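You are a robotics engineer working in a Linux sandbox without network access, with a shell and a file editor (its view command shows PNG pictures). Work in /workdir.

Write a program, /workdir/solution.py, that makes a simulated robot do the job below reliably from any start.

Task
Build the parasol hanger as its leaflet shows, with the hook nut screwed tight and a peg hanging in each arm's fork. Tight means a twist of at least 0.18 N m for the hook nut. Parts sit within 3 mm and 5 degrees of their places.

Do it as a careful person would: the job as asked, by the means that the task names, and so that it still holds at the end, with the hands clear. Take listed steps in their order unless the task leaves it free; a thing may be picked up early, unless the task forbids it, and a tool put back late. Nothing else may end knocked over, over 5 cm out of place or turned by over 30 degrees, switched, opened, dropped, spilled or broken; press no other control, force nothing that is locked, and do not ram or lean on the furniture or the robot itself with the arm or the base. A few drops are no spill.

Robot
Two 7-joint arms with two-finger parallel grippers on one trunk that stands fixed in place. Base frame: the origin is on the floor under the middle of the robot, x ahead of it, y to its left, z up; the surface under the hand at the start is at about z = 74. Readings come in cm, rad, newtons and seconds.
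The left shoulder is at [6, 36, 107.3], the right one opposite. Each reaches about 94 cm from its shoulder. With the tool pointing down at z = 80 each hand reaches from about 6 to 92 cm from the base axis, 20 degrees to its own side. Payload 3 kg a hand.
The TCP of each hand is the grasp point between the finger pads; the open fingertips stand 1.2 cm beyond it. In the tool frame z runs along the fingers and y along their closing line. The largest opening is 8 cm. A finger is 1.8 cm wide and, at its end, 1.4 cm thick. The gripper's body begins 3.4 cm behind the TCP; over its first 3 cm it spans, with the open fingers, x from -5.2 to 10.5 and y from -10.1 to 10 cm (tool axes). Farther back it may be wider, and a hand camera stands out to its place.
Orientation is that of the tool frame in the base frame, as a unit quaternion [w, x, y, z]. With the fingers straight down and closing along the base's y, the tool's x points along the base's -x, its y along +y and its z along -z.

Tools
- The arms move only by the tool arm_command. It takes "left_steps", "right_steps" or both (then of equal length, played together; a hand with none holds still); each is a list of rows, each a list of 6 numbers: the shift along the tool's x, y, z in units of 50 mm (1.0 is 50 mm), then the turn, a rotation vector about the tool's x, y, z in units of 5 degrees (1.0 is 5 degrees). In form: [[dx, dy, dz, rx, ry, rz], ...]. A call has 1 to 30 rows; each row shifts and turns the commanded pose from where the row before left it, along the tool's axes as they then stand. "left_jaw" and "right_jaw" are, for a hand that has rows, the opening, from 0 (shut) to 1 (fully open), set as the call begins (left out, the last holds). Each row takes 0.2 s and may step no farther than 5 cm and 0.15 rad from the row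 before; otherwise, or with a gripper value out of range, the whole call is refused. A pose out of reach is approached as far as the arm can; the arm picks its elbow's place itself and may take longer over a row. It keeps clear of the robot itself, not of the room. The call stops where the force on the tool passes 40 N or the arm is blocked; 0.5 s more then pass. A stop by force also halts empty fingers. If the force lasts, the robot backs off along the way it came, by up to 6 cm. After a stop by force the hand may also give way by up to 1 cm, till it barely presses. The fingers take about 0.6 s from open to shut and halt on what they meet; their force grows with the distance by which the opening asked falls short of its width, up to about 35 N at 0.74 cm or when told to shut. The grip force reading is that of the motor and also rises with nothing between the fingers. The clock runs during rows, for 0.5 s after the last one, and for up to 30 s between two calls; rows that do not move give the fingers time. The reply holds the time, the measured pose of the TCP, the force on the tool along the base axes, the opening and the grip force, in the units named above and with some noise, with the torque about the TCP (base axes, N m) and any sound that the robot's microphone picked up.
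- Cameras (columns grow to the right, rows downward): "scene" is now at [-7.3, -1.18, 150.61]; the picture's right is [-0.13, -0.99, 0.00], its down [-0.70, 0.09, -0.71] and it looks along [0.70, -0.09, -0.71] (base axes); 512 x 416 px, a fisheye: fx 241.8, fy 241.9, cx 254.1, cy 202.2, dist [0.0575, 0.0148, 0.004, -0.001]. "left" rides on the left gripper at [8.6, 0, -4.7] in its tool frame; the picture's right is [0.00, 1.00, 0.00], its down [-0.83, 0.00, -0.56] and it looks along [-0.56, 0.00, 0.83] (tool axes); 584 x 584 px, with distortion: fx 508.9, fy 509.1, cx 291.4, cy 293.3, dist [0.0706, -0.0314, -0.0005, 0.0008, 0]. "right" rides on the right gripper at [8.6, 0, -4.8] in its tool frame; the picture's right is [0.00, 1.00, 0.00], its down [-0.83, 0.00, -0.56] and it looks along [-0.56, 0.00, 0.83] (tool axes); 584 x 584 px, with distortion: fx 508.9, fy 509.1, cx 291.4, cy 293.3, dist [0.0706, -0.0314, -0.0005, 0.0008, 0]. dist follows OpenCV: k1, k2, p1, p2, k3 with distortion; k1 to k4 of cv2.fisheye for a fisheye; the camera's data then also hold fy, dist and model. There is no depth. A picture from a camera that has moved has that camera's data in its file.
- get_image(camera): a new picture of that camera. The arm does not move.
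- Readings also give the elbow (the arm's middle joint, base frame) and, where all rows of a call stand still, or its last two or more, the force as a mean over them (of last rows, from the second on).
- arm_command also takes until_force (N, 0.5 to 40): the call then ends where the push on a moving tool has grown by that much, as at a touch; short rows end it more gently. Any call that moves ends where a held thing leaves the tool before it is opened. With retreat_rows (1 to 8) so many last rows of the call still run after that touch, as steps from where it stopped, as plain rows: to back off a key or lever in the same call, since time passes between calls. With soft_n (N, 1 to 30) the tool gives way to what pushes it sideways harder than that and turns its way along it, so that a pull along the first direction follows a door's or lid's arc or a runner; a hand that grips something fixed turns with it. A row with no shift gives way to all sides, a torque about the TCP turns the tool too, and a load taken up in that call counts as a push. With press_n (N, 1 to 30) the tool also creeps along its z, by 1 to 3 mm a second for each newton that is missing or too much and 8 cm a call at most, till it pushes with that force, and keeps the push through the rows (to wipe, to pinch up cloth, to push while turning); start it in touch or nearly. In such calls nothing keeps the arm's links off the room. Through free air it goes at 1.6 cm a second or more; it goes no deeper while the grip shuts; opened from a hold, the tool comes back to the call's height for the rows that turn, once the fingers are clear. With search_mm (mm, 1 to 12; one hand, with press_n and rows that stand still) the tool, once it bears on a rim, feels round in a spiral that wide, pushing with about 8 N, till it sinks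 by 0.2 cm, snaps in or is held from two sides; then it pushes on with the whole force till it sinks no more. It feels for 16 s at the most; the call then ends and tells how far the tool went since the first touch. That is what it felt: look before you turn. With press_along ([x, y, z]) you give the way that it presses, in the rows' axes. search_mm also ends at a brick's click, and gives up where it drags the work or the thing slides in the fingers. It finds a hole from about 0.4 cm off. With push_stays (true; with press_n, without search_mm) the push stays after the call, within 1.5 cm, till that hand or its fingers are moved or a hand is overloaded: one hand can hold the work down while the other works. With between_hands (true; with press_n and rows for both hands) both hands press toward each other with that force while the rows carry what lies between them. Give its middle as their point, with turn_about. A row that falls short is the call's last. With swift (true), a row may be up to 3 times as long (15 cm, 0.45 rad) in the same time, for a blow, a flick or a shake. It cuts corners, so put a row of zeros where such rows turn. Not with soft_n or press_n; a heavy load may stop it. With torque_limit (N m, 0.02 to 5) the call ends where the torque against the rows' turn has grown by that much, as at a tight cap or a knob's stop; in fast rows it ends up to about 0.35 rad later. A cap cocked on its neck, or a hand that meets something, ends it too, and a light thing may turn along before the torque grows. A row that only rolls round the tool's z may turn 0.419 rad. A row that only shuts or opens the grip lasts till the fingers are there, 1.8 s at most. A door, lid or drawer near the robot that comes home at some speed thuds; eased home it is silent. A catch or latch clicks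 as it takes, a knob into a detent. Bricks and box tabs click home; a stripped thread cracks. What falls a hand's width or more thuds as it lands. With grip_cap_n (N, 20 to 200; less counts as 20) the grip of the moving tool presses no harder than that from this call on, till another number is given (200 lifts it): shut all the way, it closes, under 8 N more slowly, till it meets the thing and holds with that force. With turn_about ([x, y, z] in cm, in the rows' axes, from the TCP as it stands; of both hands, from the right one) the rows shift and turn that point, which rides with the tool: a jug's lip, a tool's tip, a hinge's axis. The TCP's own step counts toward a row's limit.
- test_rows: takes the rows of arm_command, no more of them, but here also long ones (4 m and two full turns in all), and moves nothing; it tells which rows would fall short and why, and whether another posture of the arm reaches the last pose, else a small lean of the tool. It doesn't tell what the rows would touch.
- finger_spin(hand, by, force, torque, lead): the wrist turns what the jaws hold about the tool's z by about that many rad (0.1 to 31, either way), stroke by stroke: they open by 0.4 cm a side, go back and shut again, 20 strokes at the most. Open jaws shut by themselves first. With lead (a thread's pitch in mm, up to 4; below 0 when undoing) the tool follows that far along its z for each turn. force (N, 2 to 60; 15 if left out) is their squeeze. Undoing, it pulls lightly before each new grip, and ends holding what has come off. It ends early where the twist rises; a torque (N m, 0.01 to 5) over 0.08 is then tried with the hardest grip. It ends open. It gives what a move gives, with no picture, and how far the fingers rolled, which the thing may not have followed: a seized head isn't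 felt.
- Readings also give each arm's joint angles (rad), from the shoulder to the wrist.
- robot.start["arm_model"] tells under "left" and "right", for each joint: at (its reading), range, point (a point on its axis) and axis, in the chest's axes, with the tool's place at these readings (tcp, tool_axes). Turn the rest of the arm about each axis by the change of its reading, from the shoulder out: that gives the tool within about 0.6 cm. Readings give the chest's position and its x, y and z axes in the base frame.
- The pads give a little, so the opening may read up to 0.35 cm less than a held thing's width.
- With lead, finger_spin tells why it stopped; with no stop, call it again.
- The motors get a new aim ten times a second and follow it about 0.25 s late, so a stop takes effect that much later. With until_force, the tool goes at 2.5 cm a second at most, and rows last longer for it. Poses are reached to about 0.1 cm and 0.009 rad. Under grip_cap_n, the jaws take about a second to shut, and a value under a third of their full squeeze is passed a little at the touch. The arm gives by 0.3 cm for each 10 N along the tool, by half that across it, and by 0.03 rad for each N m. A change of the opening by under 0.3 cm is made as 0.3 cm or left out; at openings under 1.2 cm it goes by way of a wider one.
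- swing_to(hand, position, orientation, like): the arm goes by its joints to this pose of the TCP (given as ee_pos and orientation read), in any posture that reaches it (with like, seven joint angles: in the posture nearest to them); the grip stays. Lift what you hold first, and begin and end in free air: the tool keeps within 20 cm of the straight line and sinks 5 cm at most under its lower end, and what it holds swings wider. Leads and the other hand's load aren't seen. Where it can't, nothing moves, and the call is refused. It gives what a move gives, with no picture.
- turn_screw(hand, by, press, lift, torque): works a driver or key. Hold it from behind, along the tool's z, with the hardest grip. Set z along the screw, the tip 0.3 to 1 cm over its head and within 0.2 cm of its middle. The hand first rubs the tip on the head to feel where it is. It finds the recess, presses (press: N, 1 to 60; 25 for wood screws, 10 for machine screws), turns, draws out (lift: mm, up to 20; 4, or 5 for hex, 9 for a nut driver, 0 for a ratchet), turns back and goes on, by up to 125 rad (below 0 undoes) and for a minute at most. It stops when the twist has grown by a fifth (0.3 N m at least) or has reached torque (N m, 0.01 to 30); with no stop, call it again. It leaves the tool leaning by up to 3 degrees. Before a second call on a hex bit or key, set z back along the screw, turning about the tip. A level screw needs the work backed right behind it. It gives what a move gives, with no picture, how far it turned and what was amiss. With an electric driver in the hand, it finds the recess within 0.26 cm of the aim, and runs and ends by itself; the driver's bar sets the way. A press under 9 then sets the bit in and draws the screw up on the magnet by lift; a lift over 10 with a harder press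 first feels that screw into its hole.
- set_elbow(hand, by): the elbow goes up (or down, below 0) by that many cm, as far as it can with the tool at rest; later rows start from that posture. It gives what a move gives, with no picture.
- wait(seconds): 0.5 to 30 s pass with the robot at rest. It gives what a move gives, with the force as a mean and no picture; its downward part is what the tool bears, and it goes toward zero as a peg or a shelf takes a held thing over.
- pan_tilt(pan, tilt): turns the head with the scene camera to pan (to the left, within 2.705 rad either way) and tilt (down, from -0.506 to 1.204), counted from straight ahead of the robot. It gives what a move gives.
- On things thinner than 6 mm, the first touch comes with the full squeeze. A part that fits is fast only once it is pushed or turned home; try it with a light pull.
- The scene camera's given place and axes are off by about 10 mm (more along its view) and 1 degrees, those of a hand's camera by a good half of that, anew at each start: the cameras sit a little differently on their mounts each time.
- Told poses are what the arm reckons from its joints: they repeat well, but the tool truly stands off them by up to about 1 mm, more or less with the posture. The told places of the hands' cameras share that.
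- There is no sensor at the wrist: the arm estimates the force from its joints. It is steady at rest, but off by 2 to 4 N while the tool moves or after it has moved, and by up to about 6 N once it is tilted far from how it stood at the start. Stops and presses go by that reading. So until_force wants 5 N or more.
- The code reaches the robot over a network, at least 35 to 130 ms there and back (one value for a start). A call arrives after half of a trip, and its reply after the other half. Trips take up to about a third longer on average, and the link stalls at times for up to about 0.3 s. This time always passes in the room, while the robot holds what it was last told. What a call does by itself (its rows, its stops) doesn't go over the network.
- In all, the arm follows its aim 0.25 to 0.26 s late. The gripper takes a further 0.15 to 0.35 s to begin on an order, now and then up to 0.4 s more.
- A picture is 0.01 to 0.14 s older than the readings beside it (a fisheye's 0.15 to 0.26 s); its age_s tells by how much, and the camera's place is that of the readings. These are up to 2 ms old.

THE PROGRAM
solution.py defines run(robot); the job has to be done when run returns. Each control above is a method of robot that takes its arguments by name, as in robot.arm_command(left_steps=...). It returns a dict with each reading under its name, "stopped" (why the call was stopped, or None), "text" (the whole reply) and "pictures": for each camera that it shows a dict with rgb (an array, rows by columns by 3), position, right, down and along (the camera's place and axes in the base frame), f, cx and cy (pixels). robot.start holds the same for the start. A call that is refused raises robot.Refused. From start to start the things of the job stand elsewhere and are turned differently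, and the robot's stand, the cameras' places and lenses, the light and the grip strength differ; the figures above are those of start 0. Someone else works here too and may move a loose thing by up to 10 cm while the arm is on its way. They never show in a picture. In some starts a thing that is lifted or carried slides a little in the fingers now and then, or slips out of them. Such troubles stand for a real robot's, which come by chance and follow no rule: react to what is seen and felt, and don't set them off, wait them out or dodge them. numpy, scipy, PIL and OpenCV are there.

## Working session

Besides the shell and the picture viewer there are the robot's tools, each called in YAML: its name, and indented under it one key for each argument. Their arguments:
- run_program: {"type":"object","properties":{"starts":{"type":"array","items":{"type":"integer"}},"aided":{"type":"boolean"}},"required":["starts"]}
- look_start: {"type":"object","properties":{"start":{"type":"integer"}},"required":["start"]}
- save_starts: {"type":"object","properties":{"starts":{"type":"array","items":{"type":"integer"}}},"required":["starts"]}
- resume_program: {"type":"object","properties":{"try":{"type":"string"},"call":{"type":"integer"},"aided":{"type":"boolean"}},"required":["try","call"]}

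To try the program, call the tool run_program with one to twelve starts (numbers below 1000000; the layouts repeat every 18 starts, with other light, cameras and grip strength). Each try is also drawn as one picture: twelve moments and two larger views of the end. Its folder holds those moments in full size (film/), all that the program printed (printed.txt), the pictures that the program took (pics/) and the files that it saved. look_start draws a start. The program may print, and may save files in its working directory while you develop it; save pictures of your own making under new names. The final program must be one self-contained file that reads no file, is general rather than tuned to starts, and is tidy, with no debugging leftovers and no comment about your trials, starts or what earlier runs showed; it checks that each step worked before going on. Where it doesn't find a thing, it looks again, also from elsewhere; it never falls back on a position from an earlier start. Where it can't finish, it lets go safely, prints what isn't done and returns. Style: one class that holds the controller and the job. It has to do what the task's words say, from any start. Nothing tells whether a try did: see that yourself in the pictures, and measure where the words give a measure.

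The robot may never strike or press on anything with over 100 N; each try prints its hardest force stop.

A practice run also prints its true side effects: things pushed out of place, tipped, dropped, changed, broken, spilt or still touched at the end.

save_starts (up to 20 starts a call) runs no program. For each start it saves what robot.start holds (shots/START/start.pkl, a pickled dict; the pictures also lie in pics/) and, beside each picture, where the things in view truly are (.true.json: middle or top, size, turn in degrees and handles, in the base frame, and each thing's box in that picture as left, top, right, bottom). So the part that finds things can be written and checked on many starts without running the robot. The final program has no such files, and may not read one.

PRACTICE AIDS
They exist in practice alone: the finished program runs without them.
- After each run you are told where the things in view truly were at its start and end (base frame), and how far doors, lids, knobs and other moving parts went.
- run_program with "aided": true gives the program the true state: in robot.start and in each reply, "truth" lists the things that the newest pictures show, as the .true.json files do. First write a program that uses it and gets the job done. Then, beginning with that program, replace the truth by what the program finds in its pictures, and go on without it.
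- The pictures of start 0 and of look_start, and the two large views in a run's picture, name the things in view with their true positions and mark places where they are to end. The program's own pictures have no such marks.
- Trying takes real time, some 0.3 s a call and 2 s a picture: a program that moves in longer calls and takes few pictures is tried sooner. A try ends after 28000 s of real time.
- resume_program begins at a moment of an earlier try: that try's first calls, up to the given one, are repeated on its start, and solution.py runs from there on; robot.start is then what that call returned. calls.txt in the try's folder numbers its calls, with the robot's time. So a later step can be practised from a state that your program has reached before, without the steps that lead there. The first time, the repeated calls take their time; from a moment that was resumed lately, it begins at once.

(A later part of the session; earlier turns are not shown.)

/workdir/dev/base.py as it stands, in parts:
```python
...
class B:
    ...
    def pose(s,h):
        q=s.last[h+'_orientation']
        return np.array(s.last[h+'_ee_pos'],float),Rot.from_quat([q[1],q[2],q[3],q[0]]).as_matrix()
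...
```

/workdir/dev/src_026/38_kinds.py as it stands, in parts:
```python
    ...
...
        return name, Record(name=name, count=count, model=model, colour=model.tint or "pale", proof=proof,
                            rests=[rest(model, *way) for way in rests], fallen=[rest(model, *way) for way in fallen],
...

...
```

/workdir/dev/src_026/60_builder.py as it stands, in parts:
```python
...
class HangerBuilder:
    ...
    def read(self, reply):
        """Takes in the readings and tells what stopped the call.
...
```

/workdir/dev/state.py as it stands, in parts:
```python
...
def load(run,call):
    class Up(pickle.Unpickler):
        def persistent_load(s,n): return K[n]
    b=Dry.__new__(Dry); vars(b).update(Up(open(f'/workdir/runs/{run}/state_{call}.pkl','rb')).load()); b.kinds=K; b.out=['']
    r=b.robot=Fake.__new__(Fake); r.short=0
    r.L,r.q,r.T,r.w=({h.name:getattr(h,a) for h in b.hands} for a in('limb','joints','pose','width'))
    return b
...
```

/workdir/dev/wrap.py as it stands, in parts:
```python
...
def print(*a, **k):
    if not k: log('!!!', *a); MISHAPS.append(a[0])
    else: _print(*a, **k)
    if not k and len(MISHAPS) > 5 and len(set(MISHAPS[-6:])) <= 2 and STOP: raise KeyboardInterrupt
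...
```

run_program:
  starts: [70,73,74,77,85,87,88,91]
  aided: true

```text
start 70: the program ran to its end; ended at 1848 s after 966 calls; force stops 0; side effects: none; picture: runs/026_start70/film.png
truly, at the start (base frame, cm): parasol post middle [73.7, 30.1, 83.1], turned -20.0 degrees; parasol hub middle [66.0, 45.5, 75.2], turned 7.0 degrees; locking disc middle [71.1, 21.0, 74.4], turned -94.0 degrees; parasol arm middle [33.4, 13.6, 75.1], turned 118.0 degrees; hanging peg middle [76.7, -8.4, 78.6], turned -94.0 degrees; parasol arm middle [80.5, 9.6, 75.1], turned -68.0 degrees; hanging peg middle [76.4, -12.6, 78.6], turned -94.0 degrees; parasol arm middle [54.4, 38.9, 75.6], turned 93.0 degrees; hanging peg middle [76.1, -16.8, 78.6], turned -94.0 degrees; parasol arm middle [46.6, 9.7, 75.1], turned -122.0 degrees; hanging peg middle [75.9, -21.0, 78.6], turned -94.0 degrees; parasol arm middle [43.9, -6.5, 75.1], turned 126.0 degrees; hanging peg middle [81.1, -8.7, 78.6], turned -94.0 degrees; parasol arm middle [61.2, -8.7, 75.9], turned 154.0 degrees; hanging peg middle [80.8, -12.9, 78.6], turned -94.0 degrees; parasol arm middle [68.6, -21.1, 75.9], turned -109.0 degrees
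truly, at the end (base frame, cm): parasol post middle [66.0, 6.0, 84.3], turned 90.0 degrees; parasol hub middle [66.0, 6.0, 90.2], turned 0.0 degrees; locking disc middle [65.9, 5.9, 91.8], turned 19.0 degrees; parasol arm middle [65.9, 14.5, 90.5], turned 90.0 degrees; hanging peg middle [51.7, 5.8, 88.9], turned -180.0 degrees; parasol arm middle [57.4, 5.9, 90.5], turned -180.0 degrees; hanging peg middle [80.1, 5.8, 88.9], turned 180.0 degrees; parasol arm middle [74.6, 5.9, 90.5], turned -1.0 degrees; hanging peg middle [55.8, 15.8, 88.9], turned 136.0 degrees; parasol arm middle [71.9, -0.2, 90.5], turned -46.0 degrees; hanging peg middle [56.2, -4.3, 88.8], turned -134.0 degrees; parasol arm middle [59.8, 11.9, 90.5], turned 136.0 degrees; hanging peg middle [76.0, 16.0, 88.9], turned 45.0 degrees; parasol arm middle [72.0, 12.1, 90.5], turned 45.0 degrees; hanging peg middle [75.8, -4.4, 88.8], turned 134.0 degrees; parasol arm middle [66.0, -2.6, 90.5], turned -90.0 degrees

start 73: the program ran to its end; ended at 1852 s after 1028 calls; force stops 0; side effects: none; picture: runs/026_start73/film.png
truly, at the start (base frame, cm): parasol post middle [73.3, 24.8, 83.1], turned 79.0 degrees; parasol hub middle [81.8, 16.9, 75.2], turned -166.0 degrees; locking disc middle [79.6, 7.3, 74.4], turned -29.0 degrees; parasol arm middle [64.3, 34.8, 75.3], turned -5.0 degrees; hanging peg middle [70.0, -13.4, 78.6], turned -75.0 degrees; parasol arm middle [39.0, 28.3, 75.4], turned 166.0 degrees; hanging peg middle [71.0, -17.5, 78.6], turned -75.0 degrees; parasol arm middle [63.8, 48.2, 75.1], turned 56.0 degrees; hanging peg middle [72.1, -21.6, 78.6], turned -75.0 degrees; parasol arm middle [45.5, 13.6, 75.1], turned 23.0 degrees; hanging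 peg middle [73.1, -25.6, 78.6], turned -75.0 degrees; parasol arm middle [54.7, -16.8, 75.9], turned -102.0 degrees; hanging peg middle [74.2, -12.3, 78.6], turned -75.0 degrees; parasol arm middle [44.0, 5.9, 75.1], turned -175.0 degrees; hanging peg middle [75.3, -16.4, 78.6], turned -75.0 degrees; parasol arm middle [61.8, -8.3, 75.9], turned 94.0 degrees
truly, at the end (base frame, cm): parasol post middle [66.0, 11.0, 84.3], turned -180.0 degrees; locking disc middle [65.9, 10.9, 91.8], turned 101.0 degrees; parasol arm middle [72.3, 16.7, 90.6], turned 42.0 degrees; hanging peg middle [51.9, 11.7, 88.8], turned 177.0 degrees; parasol arm middle [60.2, 17.3, 90.5], turned 132.0 degrees; hanging peg middle [65.3, -3.3, 88.8], turned -93.0 degrees; parasol arm middle [65.5, 2.4, 90.5], turned -93.0 degrees; parasol arm middle [71.8, 4.6, 90.5], turned -47.0 degrees; hanging peg middle [75.6, 0.5, 88.9], turned 132.0 degrees; hanging peg middle [55.5, 1.4, 88.8], turned -137.0 degrees; parasol arm middle [66.3, 19.5, 90.5], turned 87.0 degrees; hanging peg middle [66.6, 25.0, 88.9], turned -93.0 degrees; parasol arm middle [57.4, 11.4, 90.5], turned 177.0 degrees; parasol arm middle [59.6, 5.2, 90.5], turned -138.0 degrees; hanging peg middle [56.4, 21.6, 88.9], turned -48.0 degrees; hook nut middle [65.9, 10.9, 95.9], turned 166.0 degrees
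KeyboardInterrupt

start 74: the program ran to its end; ended at 1416 s after 718 calls; force stops 1, the hardest at 40 N; side effects: none; picture: runs/026_start74/film.png
truly, at the start (base frame, cm): parasol post middle [74.3, 32.9, 83.9], turned 103.0 degrees; parasol hub middle [84.2, 28.6, 75.2], turned -103.0 degrees; locking disc middle [73.4, 16.9, 74.4], turned -179.0 degrees; parasol arm middle [39.0, 22.2, 75.1], turned 13.0 degrees; hanging peg middle [73.5, -15.7, 78.6], turned -97.0 degrees; parasol arm middle [38.8, 7.1, 75.1], turned 150.0 degrees; hanging peg middle [73.1, -19.9, 78.6], turned -97.0 degrees; parasol arm middle [75.8, 8.5, 74.7], turned -113.0 degrees; hanging peg middle [72.6, -24.1, 78.6], turned -97.0 degrees; parasol arm middle [62.1, 31.2, 75.1], turned -79.0 degrees; hanging peg middle [72.1, -28.2, 78.6], turned -97.0 degrees; parasol arm middle [38.7, -1.3, 75.1], turned -7.0 degrees; hanging peg middle [77.9, -16.2, 78.6], turned -97.0 degrees; parasol arm middle [40.3, -25.5, 74.7], turned -114.0 degrees; hanging peg middle [77.4, -20.4, 78.6], turned -97.0 degrees; parasol arm middle [54.1, -24.0, 75.9], turned -84.0 degrees
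truly, at the end (base frame, cm): parasol post middle [61.0, 1.1, 84.3], turned 90.0 degrees; parasol hub middle [61.0, 1.2, 90.2], turned -1.0 degrees; locking disc middle [27.9, -13.0, 74.4], turned 78.0 degrees; parasol arm middle [61.2, 9.8, 90.2], turned 89.0 degrees; parasol arm middle [52.4, 1.4, 90.3], turned 179.0 degrees; parasol arm middle [55.1, 7.5, 90.3], turned 133.0 degrees; parasol arm middle [54.8, -4.7, 90.5], turned -136.0 degrees; parasol arm middle [66.9, -5.1, 90.5], turned -46.0 degrees; parasol arm middle [44.8, -27.0, 74.7], turned -86.0 degrees; parasol arm middle [67.2, 7.1, 90.3], turned 44.0 degrees; parasol arm middle [69.6, 1.0, 90.3], turned -2.0 degrees; hook nut middle [28.1, 5.6, 75.1], turned 19.0 degrees; arm comb middle [52.7, -23.7, 74.8], turned -86.0 degrees; parasol foot middle [61.0, 1.0, 76.5], turned -90.0 degrees; peg block middle [75.0, -22.2, 75.2], turned -97.0 degrees
KeyboardInterrupt

start 77: the program ran to its end; ended at 1911 s after 998 calls; force stops 0; side effects: none; picture: runs/026_start77/film.png
truly, at the start (base frame, cm): parasol post middle [86.9, 26.3, 83.1], turned -11.0 degrees; parasol hub middle [49.0, 33.0, 75.2], turned 171.0 degrees; locking disc middle [69.6, 16.0, 74.4], turned -137.0 degrees; parasol arm middle [28.9, 11.2, 75.1], turned -134.0 degrees; hanging peg middle [71.5, -24.7, 78.6], turned -94.0 degrees; parasol arm middle [49.5, -2.6, 75.1], turned 84.0 degrees; hanging peg middle [71.2, -28.9, 78.6], turned -94.0 degrees; parasol arm middle [70.6, 9.3, 75.1], turned 2.0 degrees; hanging peg middle [70.9, -33.1, 78.6], turned -94.0 degrees; parasol arm middle [43.7, -7.5, 75.1], turned 81.0 degrees; hanging peg middle [70.7, -37.3, 78.6], turned -94.0 degrees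; parasol arm middle [38.9, -37.3, 75.1], turned -137.0 degrees; hanging peg middle [75.8, -25.0, 78.6], turned -94.0 degrees; parasol arm middle [39.5, -20.8, 75.1], turned 24.0 degrees; hanging peg middle [75.6, -29.2, 78.6], turned -94.0 degrees; parasol arm middle [71.8, -5.5, 75.1], turned 90.0 degrees
truly, at the end (base frame, cm): parasol post middle [61.0, -4.0, 84.3], turned -180.0 degrees; parasol hub middle [61.0, -4.0, 90.2], turned 88.0 degrees; locking disc middle [61.0, -4.1, 91.8], turned -134.0 degrees; parasol arm middle [66.9, -10.3, 90.5], turned -46.0 degrees; hanging peg middle [61.5, 10.1, 88.9], turned 88.0 degrees; parasol arm middle [60.7, -12.6, 90.5], turned -92.0 degrees; hanging peg middle [60.6, -18.2, 88.9], turned -92.0 degrees; parasol arm middle [55.1, 2.2, 90.5], turned 133.0 degrees; hanging peg middle [46.9, -3.5, 88.9], turned 178.0 degrees; parasol arm middle [67.3, 1.8, 90.5], turned 43.0 degrees; hanging peg middle [51.3, 6.2, 88.9], turned 134.0 degrees; parasol arm middle [54.8, -9.9, 90.5], turned -137.0 degrees; hanging peg middle [75.1, -4.6, 88.9], turned 178.0 degrees; parasol arm middle [69.6, -4.3, 90.5], turned -2.0 degrees; hanging peg middle [70.8, -14.2, 88.9], turned -47.0 degrees; parasol arm middle [52.4, -3.7, 90.5], turned 178.0 degrees

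start 85: the program ran to its end; ended at 2024 s after 987 calls; force stops 0; side effects: none; picture: runs/026_start85/film.png
truly, at the start (base frame, cm): parasol post middle [81.2, 3.1, 83.1], turned -178.0 degrees; parasol hub middle [65.3, 28.8, 75.2], turned 5.0 degrees; locking disc middle [91.5, 24.0, 74.4], turned -138.0 degrees; parasol arm middle [52.2, 3.6, 75.1], turned -176.0 degrees; hanging peg middle [77.6, -28.6, 78.6], turned -80.0 degrees; parasol arm middle [78.7, 13.3, 75.1], turned 10.0 degrees; hanging peg middle [78.3, -32.8, 78.6], turned -80.0 degrees; parasol arm middle [65.3, 15.1, 75.9], turned 90.0 degrees; hanging peg middle [79.0, -36.9, 78.6], turned -80.0 degrees; parasol arm middle [53.2, -8.7, 75.1], turned 9.0 degrees; hanging peg middle [79.7, -41.0, 78.6], turned -80.0 degrees; parasol arm middle [59.4, -35.7, 75.9], turned 89.0 degrees; hanging peg middle [81.9, -27.9, 78.6], turned -80.0 degrees; parasol arm middle [40.4, -24.5, 75.1], turned 105.0 degrees; hanging peg middle [82.6, -32.0, 78.6], turned -80.0 degrees; parasol arm middle [67.7, -33.8, 75.9], turned -132.0 degrees
truly, at the end (base frame, cm): parasol post middle [71.0, -9.0, 84.3], turned 179.0 degrees; parasol hub middle [71.0, -9.0, 90.2], turned 179.0 degrees; locking disc middle [71.1, -9.0, 91.8], turned -68.0 degrees; parasol arm middle [70.9, -17.6, 90.5], turned -91.0 degrees; hanging peg middle [81.4, 0.6, 88.9], turned -137.0 degrees; parasol arm middle [71.3, -0.4, 90.5], turned 88.0 degrees; hanging peg middle [60.7, -18.8, 88.8], turned 44.0 degrees; parasol arm middle [79.6, -9.3, 90.5], turned -2.0 degrees; hanging peg middle [70.8, -23.3, 88.9], turned 88.0 degrees; parasol arm middle [64.8, -14.9, 90.5], turned -136.0 degrees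; hanging peg middle [61.3, 1.3, 88.9], turned -47.0 degrees; parasol arm middle [62.5, -8.9, 90.5], turned 179.0 degrees; hanging peg middle [85.2, -9.6, 88.9], turned 178.0 degrees; parasol arm middle [77.3, -3.2, 90.5], turned 43.0 degrees; hanging peg middle [71.4, 5.3, 88.9], turned 89.0 degrees; parasol arm middle [65.1, -2.8, 90.5], turned 133.0 degrees

start 87: the program ran to its end; ended at 1760 s after 934 calls; force stops 0; side effects: none; picture: runs/026_start87/film.png
truly, at the start (base frame, cm): parasol post middle [65.9, 26.5, 83.1], turned -136.0 degrees; parasol hub middle [84.2, 30.5, 75.2], turned -42.0 degrees; locking disc middle [44.2, 4.3, 74.4], turned -83.0 degrees; parasol arm middle [47.5, 31.4, 75.9], turned 86.0 degrees; hanging peg middle [71.8, -8.1, 78.6], turned -85.0 degrees; parasol arm middle [57.2, 18.1, 75.1], turned -5.0 degrees; hanging peg middle [72.2, -12.3, 78.6], turned -85.0 degrees; parasol arm middle [38.9, 22.9, 75.1], turned 58.0 degrees; hanging peg middle [72.6, -16.5, 78.6], turned -85.0 degrees; parasol arm middle [58.2, 30.7, 75.9], turned 86.0 degrees; hanging peg middle [72.9, -20.7, 78.6], turned -85.0 degrees; parasol arm middle [46.3, -32.4, 75.1], turned -161.0 degrees; hanging peg middle [76.2, -7.7, 78.6], turned -85.0 degrees; parasol arm middle [43.9, 11.9, 75.1], turned 179.0 degrees; hanging peg middle [76.6, -11.9, 78.6], turned -85.0 degrees; parasol arm middle [34.4, -7.7, 75.1], turned -119.0 degrees
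truly, at the end (base frame, cm): parasol post middle [61.0, 6.0, 84.3], turned 90.0 degrees; parasol hub middle [61.0, 6.0, 90.2], turned 178.0 degrees; locking disc middle [61.0, 6.1, 91.8], turned -6.0 degrees; parasol arm middle [61.4, 14.6, 90.5], turned 88.0 degrees; hanging peg middle [71.5, 15.5, 88.9], turned 42.0 degrees; parasol arm middle [52.5, 6.5, 90.5], turned 177.0 degrees; hanging peg middle [60.4, -8.2, 88.9], turned -93.0 degrees; parasol arm middle [66.9, -0.2, 90.5], turned -47.0 degrees; hanging peg middle [50.5, -3.4, 88.9], turned -139.0 degrees; parasol arm middle [60.6, -2.5, 90.5], turned -93.0 degrees; hanging peg middle [46.8, 6.9, 88.9], turned 177.0 degrees; parasol arm middle [55.3, 12.4, 90.5], turned 132.0 degrees; hanging peg middle [75.3, 5.7, 88.9], turned 178.0 degrees; parasol arm middle [69.6, 5.8, 90.5], turned -1.0 degrees; hanging peg middle [51.5, 16.6, 88.9], turned -48.0 degrees; parasol arm middle [54.6, 0.3, 90.5], turned -138.0 degrees

start 88: the program ran to its end; ended at 2157 s after 1100 calls; force stops 0; side effects: none; picture: runs/026_start88/film.png
truly, at the start (base frame, cm): parasol post middle [73.7, 30.1, 83.1], turned -20.0 degrees; parasol hub middle [66.0, 45.5, 75.2], turned 7.0 degrees; locking disc middle [71.1, 21.0, 74.4], turned -94.0 degrees; parasol arm middle [33.4, 13.6, 75.1], turned 118.0 degrees; hanging peg middle [76.7, -8.4, 78.6], turned -94.0 degrees; parasol arm middle [80.5, 9.6, 75.1], turned -68.0 degrees; hanging peg middle [76.4, -12.6, 78.6], turned -94.0 degrees; parasol arm middle [54.4, 38.9, 75.6], turned 93.0 degrees; hanging peg middle [76.1, -16.8, 78.6], turned -94.0 degrees; parasol arm middle [46.6, 9.7, 75.1], turned -122.0 degrees; hanging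 peg middle [75.9, -21.0, 78.6], turned -94.0 degrees; parasol arm middle [43.9, -6.5, 75.1], turned 126.0 degrees; hanging peg middle [81.1, -8.7, 78.6], turned -94.0 degrees; parasol arm middle [61.2, -8.7, 75.9], turned 154.0 degrees; hanging peg middle [80.8, -12.9, 78.6], turned -94.0 degrees; parasol arm middle [68.6, -21.1, 75.9], turned -109.0 degrees
truly, at the end (base frame, cm): parasol post middle [66.0, 6.0, 84.3], turned 90.0 degrees; parasol hub middle [66.0, 6.0, 90.2], turned -1.0 degrees; locking disc middle [66.0, 5.9, 91.8], turned -33.0 degrees; parasol arm middle [60.0, 12.1, 90.5], turned 134.0 degrees; hanging peg middle [56.1, 16.2, 88.9], turned 134.0 degrees; parasol arm middle [72.2, 11.9, 90.5], turned 44.0 degrees; hanging peg middle [80.3, 5.7, 88.9], turned 179.0 degrees; parasol arm middle [65.7, -2.6, 90.5], turned -92.0 degrees; hanging peg middle [65.4, -8.2, 88.9], turned -92.0 degrees; parasol arm middle [57.4, 6.2, 90.5], turned 178.0 degrees; hanging peg middle [51.8, 6.4, 88.9], turned 179.0 degrees; parasol arm middle [59.8, 0.1, 90.5], turned -137.0 degrees; hanging peg middle [75.9, -4.4, 88.9], turned 134.0 degrees; parasol arm middle [66.1, 14.5, 90.5], turned 89.0 degrees; hanging peg middle [76.2, 15.9, 88.9], turned -136.0 degrees; parasol arm middle [71.9, -0.3, 90.5], turned -47.0 degrees

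start 91: the program ran to its end; ended at 1678 s after 894 calls; force stops 0; side effects: none; picture: runs/026_start91/film.png
truly, at the start (base frame, cm): parasol post middle [73.3, 24.8, 83.1], turned 79.0 degrees; parasol hub middle [81.8, 16.9, 75.2], turned -166.0 degrees; locking disc middle [79.6, 7.3, 74.4], turned -29.0 degrees; parasol arm middle [64.3, 34.8, 75.3], turned -5.0 degrees; hanging peg middle [70.0, -13.4, 78.6], turned -75.0 degrees; parasol arm middle [39.0, 28.3, 75.4], turned 166.0 degrees; hanging peg middle [71.0, -17.5, 78.6], turned -75.0 degrees; parasol arm middle [63.8, 48.2, 75.1], turned 56.0 degrees; hanging peg middle [72.1, -21.6, 78.6], turned -75.0 degrees; parasol arm middle [45.5, 13.6, 75.1], turned 23.0 degrees; hanging peg middle [73.1, -25.6, 78.6], turned -75.0 degrees; parasol arm middle [54.7, -16.8, 75.9], turned -102.0 degrees; hanging peg middle [74.2, -12.3, 78.6], turned -75.0 degrees; parasol arm middle [44.0, 5.9, 75.1], turned -175.0 degrees; hanging peg middle [75.3, -16.4, 78.6], turned -75.0 degrees; parasol arm middle [61.8, -8.3, 75.9], turned 94.0 degrees
truly, at the end (base frame, cm): parasol post middle [66.0, 11.0, 84.3], turned 179.0 degrees; parasol hub middle [66.0, 11.0, 90.2], turned 1.0 degrees; locking disc middle [66.0, 11.0, 91.8], turned -176.0 degrees; parasol arm middle [72.1, 4.9, 90.5], turned -45.0 degrees; hanging peg middle [51.9, 10.8, 88.9], turned -179.0 degrees; parasol arm middle [60.0, 4.8, 90.5], turned -134.0 degrees; hanging peg middle [65.9, -3.2, 88.9], turned -90.0 degrees; parasol arm middle [65.9, 19.5, 90.5], turned 91.0 degrees; hanging peg middle [80.3, 10.7, 88.9], turned -5.0 degrees; parasol arm middle [66.0, 2.4, 90.5], turned -91.0 degrees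; hanging peg middle [56.1, 0.7, 88.9], turned 45.0 degrees; parasol arm middle [74.6, 10.8, 90.5], turned -2.0 degrees; hanging peg middle [55.9, 20.8, 88.9], turned 136.0 degrees; parasol arm middle [57.5, 10.9, 90.5], turned -179.0 degrees; hanging peg middle [65.9, 25.2, 88.9], turned -89.0 degrees; parasol arm middle [59.9, 17.0, 90.5], turned 136.0 degrees
```

```bash
cd /workdir; W=150 dev/ms 026_start70 026_start73 026_start74 026_start77 026_start85 026_start87 026_start88 026_start91
```

```text
== 026_start70
519:nut is held so that it cannot be put in; 547:nut did not stay where it was put; END real 2355 cpu 439
== 026_start73
773:peg slipped out of the right hand; 852:peg cannot be taken where it seems to lie; END real 2267 cpu 404
== 026_start74
454:arm was missed by the fingers; END real 1825 cpu 459
== 026_start77
441:arm was missed by the fingers; END real 2260 cpu 413
== 026_start85
142:nut was missed by the fingers; 192:nut needs another grip than was planned; 212:nut is not where it was; 237:nut cannot be passed to the other han
== 026_start87
69:arm needs another grip than was planned; END real 2147 cpu 371
== 026_start88
490:arm is not where it was; 541:nut needs another grip than was planned; 562:nut is held so that it cannot be put in; 656:nut was missed by the finge
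== 026_start91
339:arm needs another grip than was planned; 435:arm is not where it was; END real 2044 cpu 368
```

```bash
cd /workdir; grep -n '!!!' runs/026_start73/log.txt | cut -c1-160; echo; grep -n '!!!' runs/026_start74/log.txt | cut -c1-160; echo;  grep -n '!!!' runs/026_start85/log.txt | cut -c1-160; echo;  grep -n '!!!' runs/026_start88/log.txt | cut -c1-160; cat dev/lg
```

```text
1209:!!! Mishap: the peg slipped out of the right hand
1333:!!! Mishap: the peg cannot be taken where it seems to lie
1404:!!! Mishap: the peg cannot be taken where it seems to lie
1470:!!! Mishap: the peg cannot be taken where it seems to lie
1539:!!! Mishap: the peg cannot be taken where it seems to lie
1608:!!! Mishap: the peg cannot be taken where it seems to lie

716:!!! Mishap: the arm was missed by the fingers
787:!!! Mishap: the arm was missed by the fingers
862:!!! Mishap: the arm was missed by the fingers
939:!!! Mishap: the arm was missed by the fingers
1014:!!! Mishap: the arm was missed by the fingers
1086:!!! Mishap: the arm was missed by the fingers

186:!!! Mishap: the nut was missed by the fingers
249:!!! Mishap: the nut needs another grip than was planned
282:!!! Mishap: the nut is not where it was
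297:!!! Mishap: the nut is not where it was
312:!!! Mishap: the nut is not where it was
320:!!! Mishap: the nut cannot be passed to the other hand
341:!!! Mishap: the nut did not stay where it was put

767:!!! Mishap: the arm is not where it was
840:!!! Mishap: the nut needs another grip than was planned
874:!!! Mishap: the nut is held so that it cannot be put in
1029:!!! Mishap: the nut was missed by the fingers
1047:!!! Mishap: the nut needs another grip than was planned
#!/bin/bash
# lg RUN FROM TO : log lines between two call numbers, shortened
awk -v a=$2 -v b=$3 '/^   #/{n=substr($1,2)+0} n>=a&&n<=b' /workdir/runs/$1/log.txt | grep -v -E "wait |pic (left|right)" | awk '/ swing .*dq/ && !/stop/{p=$0;next} {if(p)print p; p=""; print}' | sed -E 's/ sd \[.*//; s/stopped in row ([0-9]+) \([a-z ]+\): the force on the tool changed.*/STOP\1/; s/arm_c //; s/until_force/uf/; s/ +/ /g' | cut -c1-${4:-210}
```

View /workdir/runs/026_start73/film.png

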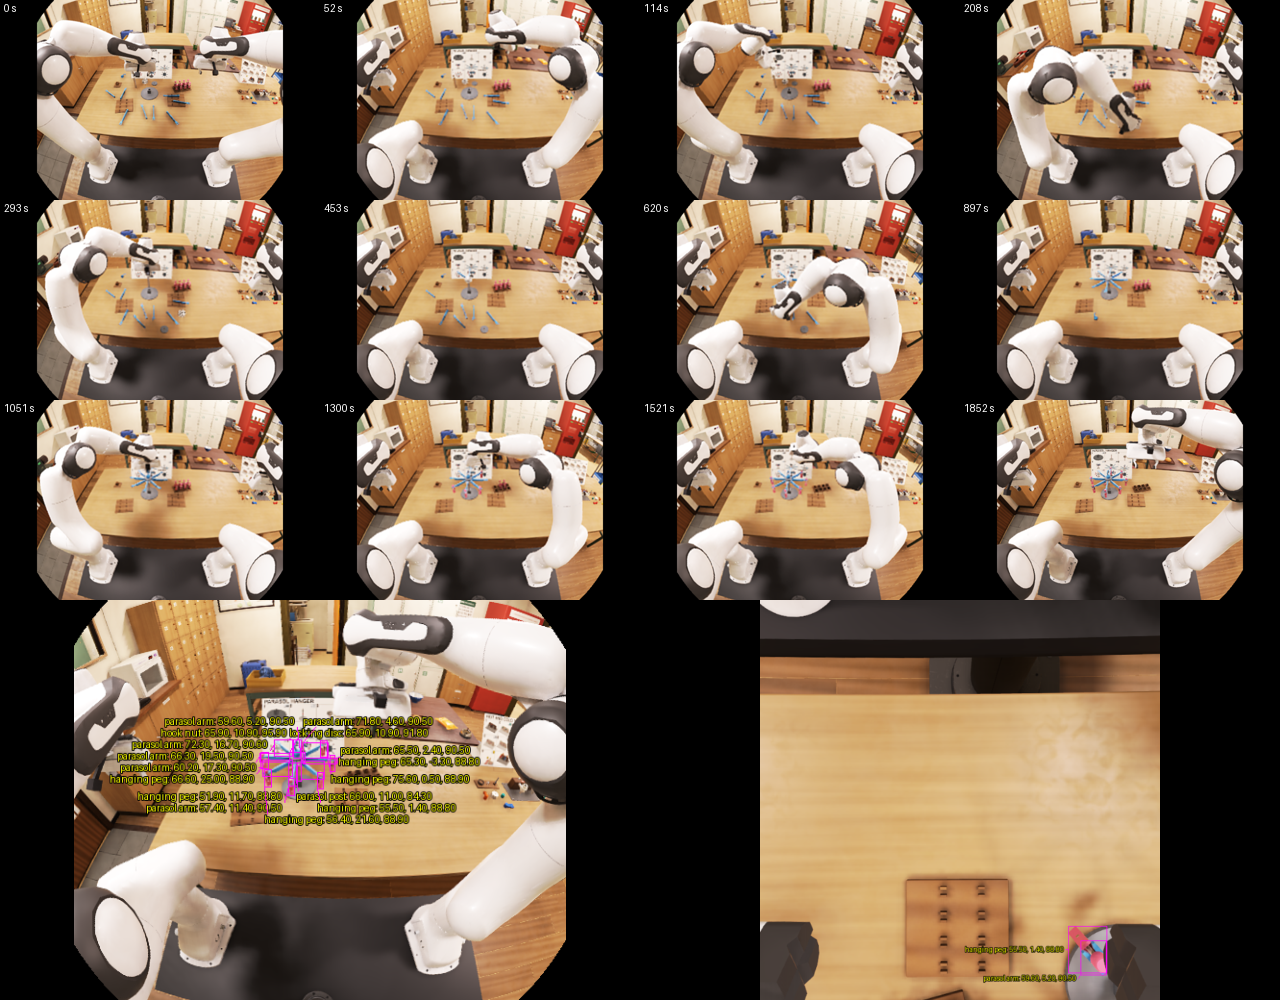

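```bash
cd /workdir; dev/lg 026_start73 762 776 200; grep STOCK runs/026_start73/log.txt | tail -2 | tr ' ' '\n' | tr '\n' ' ' | sed 's/\] /]\n/g; s/\]\* /]*\n/g' | grep -E 'peg|foot|block|comb' | tail -13; dev/lg 026_start73 848 853 200
```

```text
 #762 1398.0 r 1 {'right_jaw': 0.0} [72.16, -21.37, 82.64] F [-1.3, 0.0, -0.6] Tz -0.13 w 1.38 
 #763 1399.5 r 5 [72.1, -21.39, 89.56] F [0.0, -0.8, -2.2] Tz -0.13 w 1.38 
> insert right (4)
 #766 1404.6 swing r [73.04, 5.1, 110.53] F [-0.6, 0.6, 0.6] Tz -0.27 w 1.38 dq 0.05
 #767 1406.1 r 4 [78.14, 7.7, 103.68] F [-1.0, 2.5, -1.0] Tz -0.3 w 1.38 
 #768 1408.3 r 8 {'uf': 10} [80.43, 8.89, 100.59] F [-2.3, 2.1, -0.7] Tz -0.37 w 1.38 
 = measure_load peg[80.46 8.83 92.59|0.3 0.2 177.4] -> fit[80.60 8.77 92.80|2.3 0.6 178.0] sup 0.69 n248
 = measure arm[67.45 10.82 89.39|-0.4 -0.3 -2.2] -> fit[67.38 10.83 89.51|-0.7 -1.0 -2.5] sup 0.87 n128
 = line_up right -> seat[80.16 10.22 85.38|0.7 1.0 177.5] 2.3s
 #771 1413.2 r 7 {'uf': 8} [82.83, 10.33, 100.8] F [-1.7, 0.4, -1.1] Tz -0.26 w 1.38 
 #772 1417.3 r 18 {'uf': 8} [82.89, 10.2, 93.89] F [-0.2, 2.3, 0.7] Tz -0.24 w 1.38 
 #773 1418.4 r 8 {'uf': 8} [81.72, 10.28, 93.9] F [-0.9, 1.0, -0.3] Tz -0.23 w 0.0 stopped in row 4 (right hand): the held thing left the tool; the commanded pose is now the measured one heard: thud s
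!!! Mishap: the peg slipped out of the right hand
CHECKPOINT 773
> survey
 #775 1420.8 l 1 {'left_jaw': 1.0} [28.01, 50.0, 116.03] F [-1.3, 0.4, 1.0] Tz 0.0 w 8.0 
 #776 1422.2 r 1 {'right_jaw': 1.0} [81.74, 10.28, 93.89] F [-0.6, 1.1, -0.8] Tz -0.24 w 8.0 
peg[51.68 11.83 85.04|-0.1 0.2 -3.4]*
peg[55.24 1.55 85.05|0.0 0.2 41.6]*
peg[80.07 10.15 84.96|0.1 -0.2 176.6]*
peg[83.29 12.38 74.62|88.3 -0.0 -126.3]
foot[65.88 10.99 74.08|-0.1 0.0 -0.2]
peg[65.93 25.23 84.97|0.0 0.1 89.8]*
peg[55.86 21.10 84.98|0.1 0.1 134.8]*
peg[75.90 0.93 85.03|-0.1 -0.1 -45.2]*
peg[65.83 -3.21 85.04|0.0 0.1 89.8]*
peg[51.66 11.06 85.01|-0.1 0.0 -0.2]*
peg[55.79 0.99 85.03|-0.1 0.1 44.8]*
peg[80.10 10.97 85.00|0.1 -0.0 179.8]*
peg[83.31 12.43 74.93|91.1 -1.1 -125.7]
 #848 1552.0 r 1 {'right_jaw': 0.4125} [79.95, 10.52, 93.2] F [-2.0, 2.4, 0.3] Tz -0.35 w 3.28 
 #849 1553.1 r 3 [79.92, 10.49, 98.26] F [-0.1, 1.3, -1.6] Tz -0.28 w 3.28 
 = measure arm[67.35 10.87 89.57|-2.8 -0.5 -2.5] -> fit[67.57 10.94 89.56|-0.8 -0.4 -1.9] sup 0.70 n237
> confirm peg[80.31 10.46 85.30|0.8 0.4 178.1] 
 = measure peg[80.31 10.46 85.30|0.8 0.4 178.1] -> fit[80.32 10.60 85.12|-0.2 0.6 177.1] sup 0.70 n186
 = misplacement peg[80.32 10.60 85.12|-0.2 0.6 177.1] -> 0.04 -0.18 1.4 0.0s
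CHECKPOINT 851
> add peg
 = direct_plan (0) -> None 0.0s
 = passing_plan (0) -> None 0.0s
> restage (0)
!!! Mishap: the peg cannot be taken where it seems to lie
CHECKPOINT 852
> survey
```

```bash
cd /workdir; cat dev/pics.py | head -40; cat src/38_kinds.py; cat src/45_room.py
```

```text
"""pics.py RUN CALL... : the look pictures at these calls, upright"""
exec(open('/workdir/dev/util.py').read()); import os
d=dump_of(sys.argv[1]); ims=[]
for v in d['views']:
    if str(v['call']) in sys.argv[2:]:
        im=np.ascontiguousarray(cv2.imdecode(v['pic']['rgb'],1)[::-1,::-1,::-1]); im=cv2.resize(im,(int(os.environ.get('S',450)),)*2,interpolation=cv2.INTER_AREA)
        cv2.putText(im,str(v['call']),(5,20),0,.6,(0,255,255),2); ims.append(im)
sheet(ims,'/workdir/v/a.png',min(len(ims),int(os.environ.get('C',4))))
# ---------------------------------------------------------------- what is known of each kind of thing

LEANS = (0, 12, 24, 36)    # degrees about the closing line; above 0 the camera rises
SKEWS = list(product((0, -15, 15, -30, 30), (0, -8, 8, -15, 15, -22, 22), (0,)))
ASIDES = list(product((0, -15, 15), (0, -8, 8), (-1, 1)))


def level(step, period=360):
    return [turn(Z, angle)[:3, 0] for angle in range(0, period, step)]


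def grips(tips, approach, closings, width, leans=LEANS, cost=0.0):
    """Ways to hold a part, as tool poses in its frame; tips is where the fingertips end.

    entry is the pose in which the fingers shut, and pose the one in which they then hold the part.
    """
    result = []
    for closing, lean in product(closings, leans):
        sin, cos = np.sin(np.radians(abs(lean))), np.cos(np.radians(lean))
        dip = max(0.9 * sin + 1.2 * cos, 1.35 * sin + 0.7 * cos)
        pose = frame(tips, np.column_stack([np.cross(closing, approach), closing, approach])) @ shift(z=-dip) @ turn(Y, lean)
        result.append(Record(pose=pose, entry=pose, width=width, opening=min(width + 1.8, 8), cost=cost + (lean / 20) ** 2))
    return result


def handle(point, closings, width, depth, gap=0.8, short=0.0, cost=0.5):
    """A place to lift a part by: the fingertips go that deep past the point, with that gap on either side.

    In a narrow place the part itself may stop them that much short.
    """
    return Record(point=point, closings=np.vstack([closings, np.negative(closings)]), width=width, depth=depth, gap=gap, short=short,
                  cost=cost)


def carrying_grips(thing, table, skews=SKEWS[:1]):
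    """Ways to lift a thing by its handles from above, however it lies.

    A skew is a yaw and a roll (degrees) of the closing line off the handle's own, and a side to
    which the wide open hand stands off. The fingers then turn or slide the thing as they shut,
    which lets the wide hand into tight places.
    """
    up, skin, result = thing.pose[2, :3], thing.kind.model.skin, []
    for place in thing.kind.handles:
        slopes = np.abs(place.closings @ up)
        for closing, (yaw, roll, side) in product(place.closings[slopes < min(slopes.min() + 0.02, 0.4)], skews):
            line = apply(turn(up, yaw) @ turn(unit(np.cross(up, closing)), roll), closing)
            nearest = place.closings[(place.closings @ line).argmax()]
            mismatch = angle_between(line, nearest)
            least = min(place.width + 2 * place.gap + mismatch / 20, 8)
            opening = 8 if side else least
            depth = min(place.depth, apply(thing.pose, place.point)[2] - table - 0.2 - (least / 2 + 1.4) * abs(line @ up))
            approach = unit(line * (line @ up) - up)
            for grip in grips(place.point + depth * approach, approach, [line], place.width, (0, 12, 24, 36, 48), place.cost + mismatch / 5):
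                grip.pose = turn(unit(np.cross(line, nearest)), mismatch, place.point) @ grip.entry
                sweep = [(grip.entry @ shift(y=side * (span - least) / 2), span) for span in np.linspace(least, opening, 1 + 4 * abs(side))]
                grip.entry, grip.opening = sweep[-1]
                if depth > 0.1 and all(hand_room(apply(inv(tool), skin + place.short * approach), span) > 0 for tool, span in sweep):
                    result.append(grip)
    return result


def make_kinds():
    """For each kind: its model, how it lies, how it is held, and its seats in the parent part.

    A seat's way lists the offsets from it through which the part comes. At the first, the part's
    nose is caught in the parent. At the last, or that far aside where the part would hide its seat,
    the camera measures the part against its parent.
    """
    def kind(name, count, model, rests, lean=2, proof=0.42, fallen=(), twins=(), spins=(), nose=(0, 0, 0), push=0.1, aside=0, **more):
        return name, Record(name=name, count=count, model=model, colour=model.tint or "pale", proof=proof,
                            rests=[rest(model, *way) for way in rests], fallen=[rest(model, *way) for way in fallen],
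                            spread=(1, 1, 0.5, lean, lean, 10), twins=twins, spins=spins, nose=nose, push=push, aside=aside, **more)

    def turned(seat, step):
        return [seat @ turn(Z, angle) for angle in range(0, 360, step)]

    def above(*heights):
        return [shift(z=height) for height in heights]

    upright = np.eye(4)
    post, peg, nut = post_model(), peg_model(), nut_model()
    return dict([
        kind("leaflet", 1, leaflet_model(), []),
        kind("foot", 1, foot_model(), [(upright, 15, 90, [lathe((8, 0.9))])], 0.3),
        kind("arm", 8, arm_model(), [(turn(X, roll), 6) for roll in (0, 94, -94)], 6, 0.36, [(turn(X, 180), 6)],
             grips=grips((4, 0, 0.95), -Z, [Y], 0.6) + grips((6, 0, 0.95), -Z, [Y], 0.6, cost=1),
             handles=[handle((x, 0, 1.45), [Y], 0.6, 0.5) for x in (2.2, 4.5, 7, 9.3)]
             + [handle((0.3, 0, 1.45), [Y], 1.03, 0.5), handle((12, 0, 1.85), [Y], 1.58, 0.9, cost=3)]
             + [handle((x, 0, 1.02), [Z], 1.96, 1) for x in (2, 5.5, 8.6)],
             twins=[turn(X, 180, (0, 0, 1.02))], parent="hub", push=0.05,
             way=[shift(z=1.1), shift(0.1, 0, 2.35), shift(0.1, 0, 3.4)],
             seats=[[turn(Z, angle) @ shift(1.5, 0, 0.32)] for angle in range(0, 360, 45)]),
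        kind("nut", 1, nut, [(turn(X, 99.3) @ turn(Z, -8),), (turn(X, 99.3) @ turn(Z, 188),), (upright, 30, 360, nut.pieces[:1])],
             6, 0.33, grips=grips((0, 0, 5.45), -Z, [Y, -Y], 0.66, [0]),
             handles=[handle((0, 0, 0.85), level(3, 180), 3, 1), handle((0, 0, 6.5), [Y], 0.66, 1.1)]
             + [handle((0, 0, 5.14), [turn(Y, angle)[:3, 0]], 3.8, 1) for angle in range(-45, 46, 15)]
             + [handle((0, y, 1), [Z], 2, 0.35, cost=2) for y in (1, -1)]
             + [handle((0, 0, 6.68), [Z], 0.75, 0.3, 0.25, 0.5, 5)],
             twins=[turn(Z, 180)], spins=range(15, 360, 15), parent="disc", way=above(0.5, 1.5, 4), seats=[turned(shift(z=0.88), 30)]),
        kind("peg", 8, peg, [(upright, 30, 180, peg.pieces[:1])], 3, 0.3, [(turn(X, 90),), (turn(Y, 86),)],
             grips=grips((0, 0, 6.5), -Z, level(30), 1.5, (0, 20, 40, 55)),
             handles=[handle((0, 0, 1.3), [X], 1.48, 1), handle((0, 0, 1.3), [Y], 1.2, 1)],
             twins=[turn(Z, angle) for angle in (45, 90, 135)], parent="arm", nose=(0, 0, 6), push=-0.1, aside=3,
             way=[shift(z=0.65), shift(3, 0, 0.65), shift(3, 0, 7.5)], seats=[turned(shift(12.72, 0, -4.35), 180)]),
        kind("disc", 1, disc_model(), [(upright, 1, 1)], proof=0.5,
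             grips=grips((0, 0, 0.25), -Z, level(30), 5.8), handles=[handle((0, 0, 0.44), level(10, 180), 5.8, 0.3)],
             parent="hub", way=above(1.1, 2.35, 5.5), seats=[turned(shift(z=2.4), 45)]),
        kind("hub", 1, hub_model(), [(upright, 15, 90, [lathe((2.8, 2))]), (turn(X, 180), 15, 90, [lathe((2.9, 0))])],
             grips=grips((0, 0, 0.55), -Z, level(45), 5.42), handles=[handle((0, 0, 1.3), level(15, 180), 5.7, 0.7)],
             twins=[turn(Z, 45)] + turned(turn(X, 180, (0, 0, 1.2)), 45)[:2],
             parent="post", way=above(1.3, 4.8, 7.5), seats=[turned(shift(z=13.8), 90)]),
        kind("post", 1, post, [(upright, 30, 90, post.pieces[:1])], 1, fallen=[(turn(X, 86), 6)],
             grips=grips((0, 0, 13.95), -Z, level(90), 1.4), handles=[handle((0, 0, 7), [X, Y], 1.4, 1)],
             twins=[turn(Z, 45)], parent="foot", way=above(2.9, 4.35, 6), seats=[turned(shift(z=1.15), 90)]),
    ])
# ---------------------------------------------------------------- keeping clear

BODY = np.array([((-2.1, -10.2, -6.4), (2.1, 10.2, -3.4)), ((-3.2, -10.4, -11), (3.2, 10.4, -6.4)),
                 ((-3.2, -8.7, -14.5), (3.2, 8.7, -11)), ((-5.2, -1.6, -8), (0, 1.6, -4.3)),
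                 ((7, -1.7, -7.5), (10.6, 1.7, -3.4)), ((2, -1.3, -10), (8, 1.3, -5.5)), ((-4.2, -4.2, -29), (4.2, 4.2, -10.5))])
FINGER = np.array([((-0.9, 0, 0.7), (0.9, 1.4, 1.2)), ((-1.35, 0, -0.7), (1.35, 1.45, 0.7)),
                   ((-1.35, 0, -3.4), (1.35, 2.6, -0.7))])
FOREARM = np.array([(0, 0, 5.5), (0, 8, 5.5), (0.2, 8, 4.5), (0.4, 7, 5), (0.6, 3, 6.5), (0.8, 0, 6.5), (1, 0, 7)])
HOLDER_HEIGHT = 3.6    # the tallest of the parts' holders, which are seen only as edges on the table
HOLDER_BASE = 1.2    # the height of their base plates


def fill(boxes, step):
    return np.vstack([box(*(np.linspace(low, high, int((high - low) / step) + 2) for low, high in limits.T)) for limits in boxes])


BODY_POINTS, FINGER_POINTS = fill(BODY, 1.5), fill(FINGER, 0.5)


def finger_points(opening):
    return np.vstack(mirrored(FINGER_POINTS + (0, opening / 2, 0), Y))


def hand_points(opening):
    return np.vstack([BODY_POINTS, finger_points(opening)])


def distance_to(boxes, points):
    outside = np.maximum(np.maximum(boxes[:, 0] - points[:, None], points[:, None] - boxes[:, 1]), 0)
    return np.sqrt(np.einsum("nki,nki->nk", outside, outside).min(initial=1e4))


def hand_room(points, opening):
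    """The room to spare between a hand and points in its tool frame; below 0 they are too near."""
    beside = np.column_stack([points[:, 0], np.abs(points[:, 1]) - opening / 2, points[:, 2]])
    return min(distance_to(BODY, points) - 0.35, 3 * distance_to(FINGER, beside[points[:, 2] > -6]) - 0.75)


def cells_under(points):
    return tuple(np.clip(np.int32((points[:, :2] - GROUND[0, 0]) / CELL + 0.5), 0, np.array(GROUND.shape[:2]) - 1).T)


def distance_map(points):
    """For each cell of the table, how far it is from the nearest cell under one of the points."""
    free = np.ones(GROUND.shape[:2], np.uint8)
    free[cells_under(points)] = 0
    return cv2.distanceTransform(free, cv2.DIST_L2, 3) * CELL


def tool_room(scene, tool, opening):
    """The room to spare round a hand."""
    if apply(tool, finger_points(opening))[:, 2].min() < scene.table - 0.15:
        return -1.0
    body = apply(tool, BODY_POINTS)
    room = np.min(body[:, 2] - scene.holder * (scene.bare[cells_under(body)] < 0.7)) - scene.table - 0.4
    if room < 0:
        return room
    near = scene.tree.data[scene.tree.query_ball_point(apply(tool, (0, 0, -11)), 21, return_sorted=False)]
    near = apply(inv(tool), near)
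    return min(2 * room, hand_room(near[np.all(np.abs(near[:, :2] - (2.5, 0)) < (11.5, 13.5), axis=1)], opening), 3)


def meets_holder(scene, tool, opening):
    """Whether the fingertips would come down where a holder's base plate may lie."""
    points = apply(tool, finger_points(opening))
    return np.any((points[:, 2] < scene.table + HOLDER_BASE) & (scene.bare[cells_under(points)] < 0.3))


def limb_room(scene, limb, joints):
    """The room to spare round the forearm, a row of balls, for rows of joint angles."""
    _, points, axes = forward(limb, joints)
    wrist, elbow, side = points[:, 5, None], points[:, 3, None], axes[:, 5, None]
    centres = wrist + FOREARM[:, :1] * (elbow - wrist) + FOREARM[:, 1:2] * side
    gaps = np.minimum(scene.tree.query(centres, distance_upper_bound=12)[0], centres[..., 2] - scene.table - HOLDER_HEIGHT)
    return np.min(gaps - FOREARM[:, 2], axis=1) - 0.8


def way_costs(scene, limb, ways, openings):
    """What it costs an arm to follow each way, a list of tool poses: infinite if it cannot."""
    ways = np.asarray(ways)
    joints, costs = postures(limb, ways[:, 0])
    least = np.full(len(ways), np.inf)
    for k in range(ways.shape[1]):
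        open_ways = np.flatnonzero(np.isfinite(costs))
        if not len(open_ways):
            break
        joints[open_ways], reached = solve_joints(limb, ways[open_ways, k], joints[open_ways], 14 if k else 0)
        room = np.minimum([tool_room(scene, ways[i, k], openings[i]) for i in open_ways], limb_room(scene, limb, joints[open_ways]))
        least[open_ways] = np.minimum(least[open_ways], room)
        costs[open_ways[~reached | (room <= 0)]] = np.inf
    return costs + 1.5 * np.maximum(1.8 - least, 0) ** 2


def backed_off(poses):
    """A way with two more poses, by which the hand comes to its far end."""
    return poses + [poses[-1] @ shift(z=-6), poses[-1] @ shift(z=-12)]


def swing_room(scene, limb, first, last, opening, load, needed):
    """The least room to spare while the joints go straight from first to last with a load of points."""
    joints = np.linspace(first, last, int(np.abs(last - first).max() / 0.07) + 3)
    tools = forward(limb, joints)[0]
    carried = np.vstack([apply(tool, load) for tool in tools])
    room = min(limb_room(scene, limb, joints).min(), scene.tree.query(carried, distance_upper_bound=9)[0].min() - 0.5,
               carried[:, 2].min() - scene.table - HOLDER_HEIGHT + 0.5)
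    for tool in tools:
        if room > needed:
            room = min(room, tool_room(scene, tool, opening))
    return room


def covered(thing, others):
    """Whether another thing lies on this one."""
    skin = apply(thing.pose, thing.kind.model.skin)
    tree = cKDTree(skin[:, :2])
    for other in others:
        points = apply(other.pose, other.kind.model.skin)
        pairs = tree.sparse_distance_matrix(cKDTree(points[:, :2]), 0.3, output_type="ndarray")
        if len(pairs) > 20 and 0.3 < np.mean(points[pairs["j"], 2] - skin[pairs["i"], 2]) < 6:
            return True
    return False


def bare_ground(views, table, known):
    """For each cell of the table, how far it is from edges that no known thing accounts for."""
    edges = []
    for view in views:
        shade = cv2.GaussianBlur(np.log(view.rgb + 10), (0, 0), 1.2)
        edges.append(np.hypot(cv2.Sobel(shade, -1, 1, 0), cv2.Sobel(shade, -1, 0, 1)).max(axis=2))
    others = [(thing.kind.model, thing.pose) for thing in known]
    masks = [cv2.erode(open_ground(view, table, others), np.ones((3, 3))) for view in views]
    busy = plan_view(views, edges, masks, table)[0]
    seen = plan_view(views, edges, [open_ground(view, table, ()) for view in views], table)[1]
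    return cv2.distanceTransform(np.uint8(seen & (busy < 0.25)), cv2.DIST_L2, 3) * CELL
```

```bash
cd /workdir; export OMP_NUM_THREADS=1 OPENBLAS_NUM_THREADS=1; cat dev/state.py; cat > /tmp/a.py <<'E'
exec(open('/workdir/dev/state.py').read())
b=load('026_start73',851)
for t in b.things:
    if t.seat is None: print(t.kind.name, t.pose[:3,3].round(1), t.pose[:3,:3].round(2).tolist())
import matplotlib
E
python /tmp/a.py; awk '/^   #(77[5-9]|7[89][0-9]|8[01][0-9]) pic/{printf "%s ",$1}' runs/026_start73/log.txt; python dev/pics.py 026_start73 $(awk '/^   #(77[5-9]|7[89][0-9]|8[01][0-9]) pic/{printf "%s ",substr($1,2)}' runs/026_start73/log.txt)
```

```text
"""helpers to load a run's checkpoint into the dry builder"""
import sys; A=sys.argv[1:]; sys.argv=sys.argv[:1]; exec(open('/workdir/dev/plan.py').read()); n=0
def load(run,call):
    class Up(pickle.Unpickler):
        def persistent_load(s,n): return K[n]
    b=Dry.__new__(Dry); vars(b).update(Up(open(f'/workdir/runs/{run}/state_{call}.pkl','rb')).load()); b.kinds=K; b.out=['']
    r=b.robot=Fake.__new__(Fake); r.short=0
    r.L,r.q,r.T,r.w=({h.name:getattr(h,a) for h in b.hands} for a in('limb','joints','pose','width'))
    return b
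def why_route(b,h,g):
    sc=b.surroundings(h,h.held); load=apply(inv(h.grip.pose), h.held.kind.model.skin[::2]) if h.held else np.array([(0,0,-2)])
    (q,),(c,)=postures(h.limb,[g]); print(h.name,'from',h.pose[:3,3],'goal',g[:3,3],'z',g[:3,2],'x',g[:3,0],'cost',c,'q',q,'now',h.joints)
    e1=b.exits(h,sc,load,h.pose,h.joints); e2=b.exits(h,sc,load,g,q)
    print(' out',[e[0] for e in e1],'in',[e[0] for e in e2])
    print(' room at in',[round(swing_room(sc,h.limb,e[2],e[2],h.width,load,0),1) for e in e2],'out',[round(swing_room(sc,h.limb,e[2],e[2],h.width,load,0),1) for e in e1])
    print(' limb',[limb_room(sc,h.limb,e[2][None]).round(1)[0] for e in e2],'tool',[round(tool_room(sc,e[1],h.width),1) for e in e2])
    print(' best swing',max(swing_room(sc,h.limb,a[2],e[2],h.width,load,0) for a in e1 for e in e2))
0.7626388072967529
leaflet [87.2 11.1 74. ] [[1.0, -0.0, 0.0], [0.0, 1.0, 0.0], [-0.0, -0.0, 1.0]]
foot [65.9 11.  74.1] [[1.0, -0.0, 0.0], [0.0, 1.0, 0.0], [-0.0, -0.0, 1.0]]
peg [83.3 12.5 74.9] [[-0.59, -0.01, -0.81], [-0.81, 0.0, 0.59], [-0.01, 1.0, -0.01]]
#784 #788 #791 #795 #798 #804 #808 #811 #815 #818 Traceback (most recent call last):
  File "/tmp/a.py", line 5, in <module>
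    import matplotlib
ModuleNotFoundError: No module named 'matplotlib'
```

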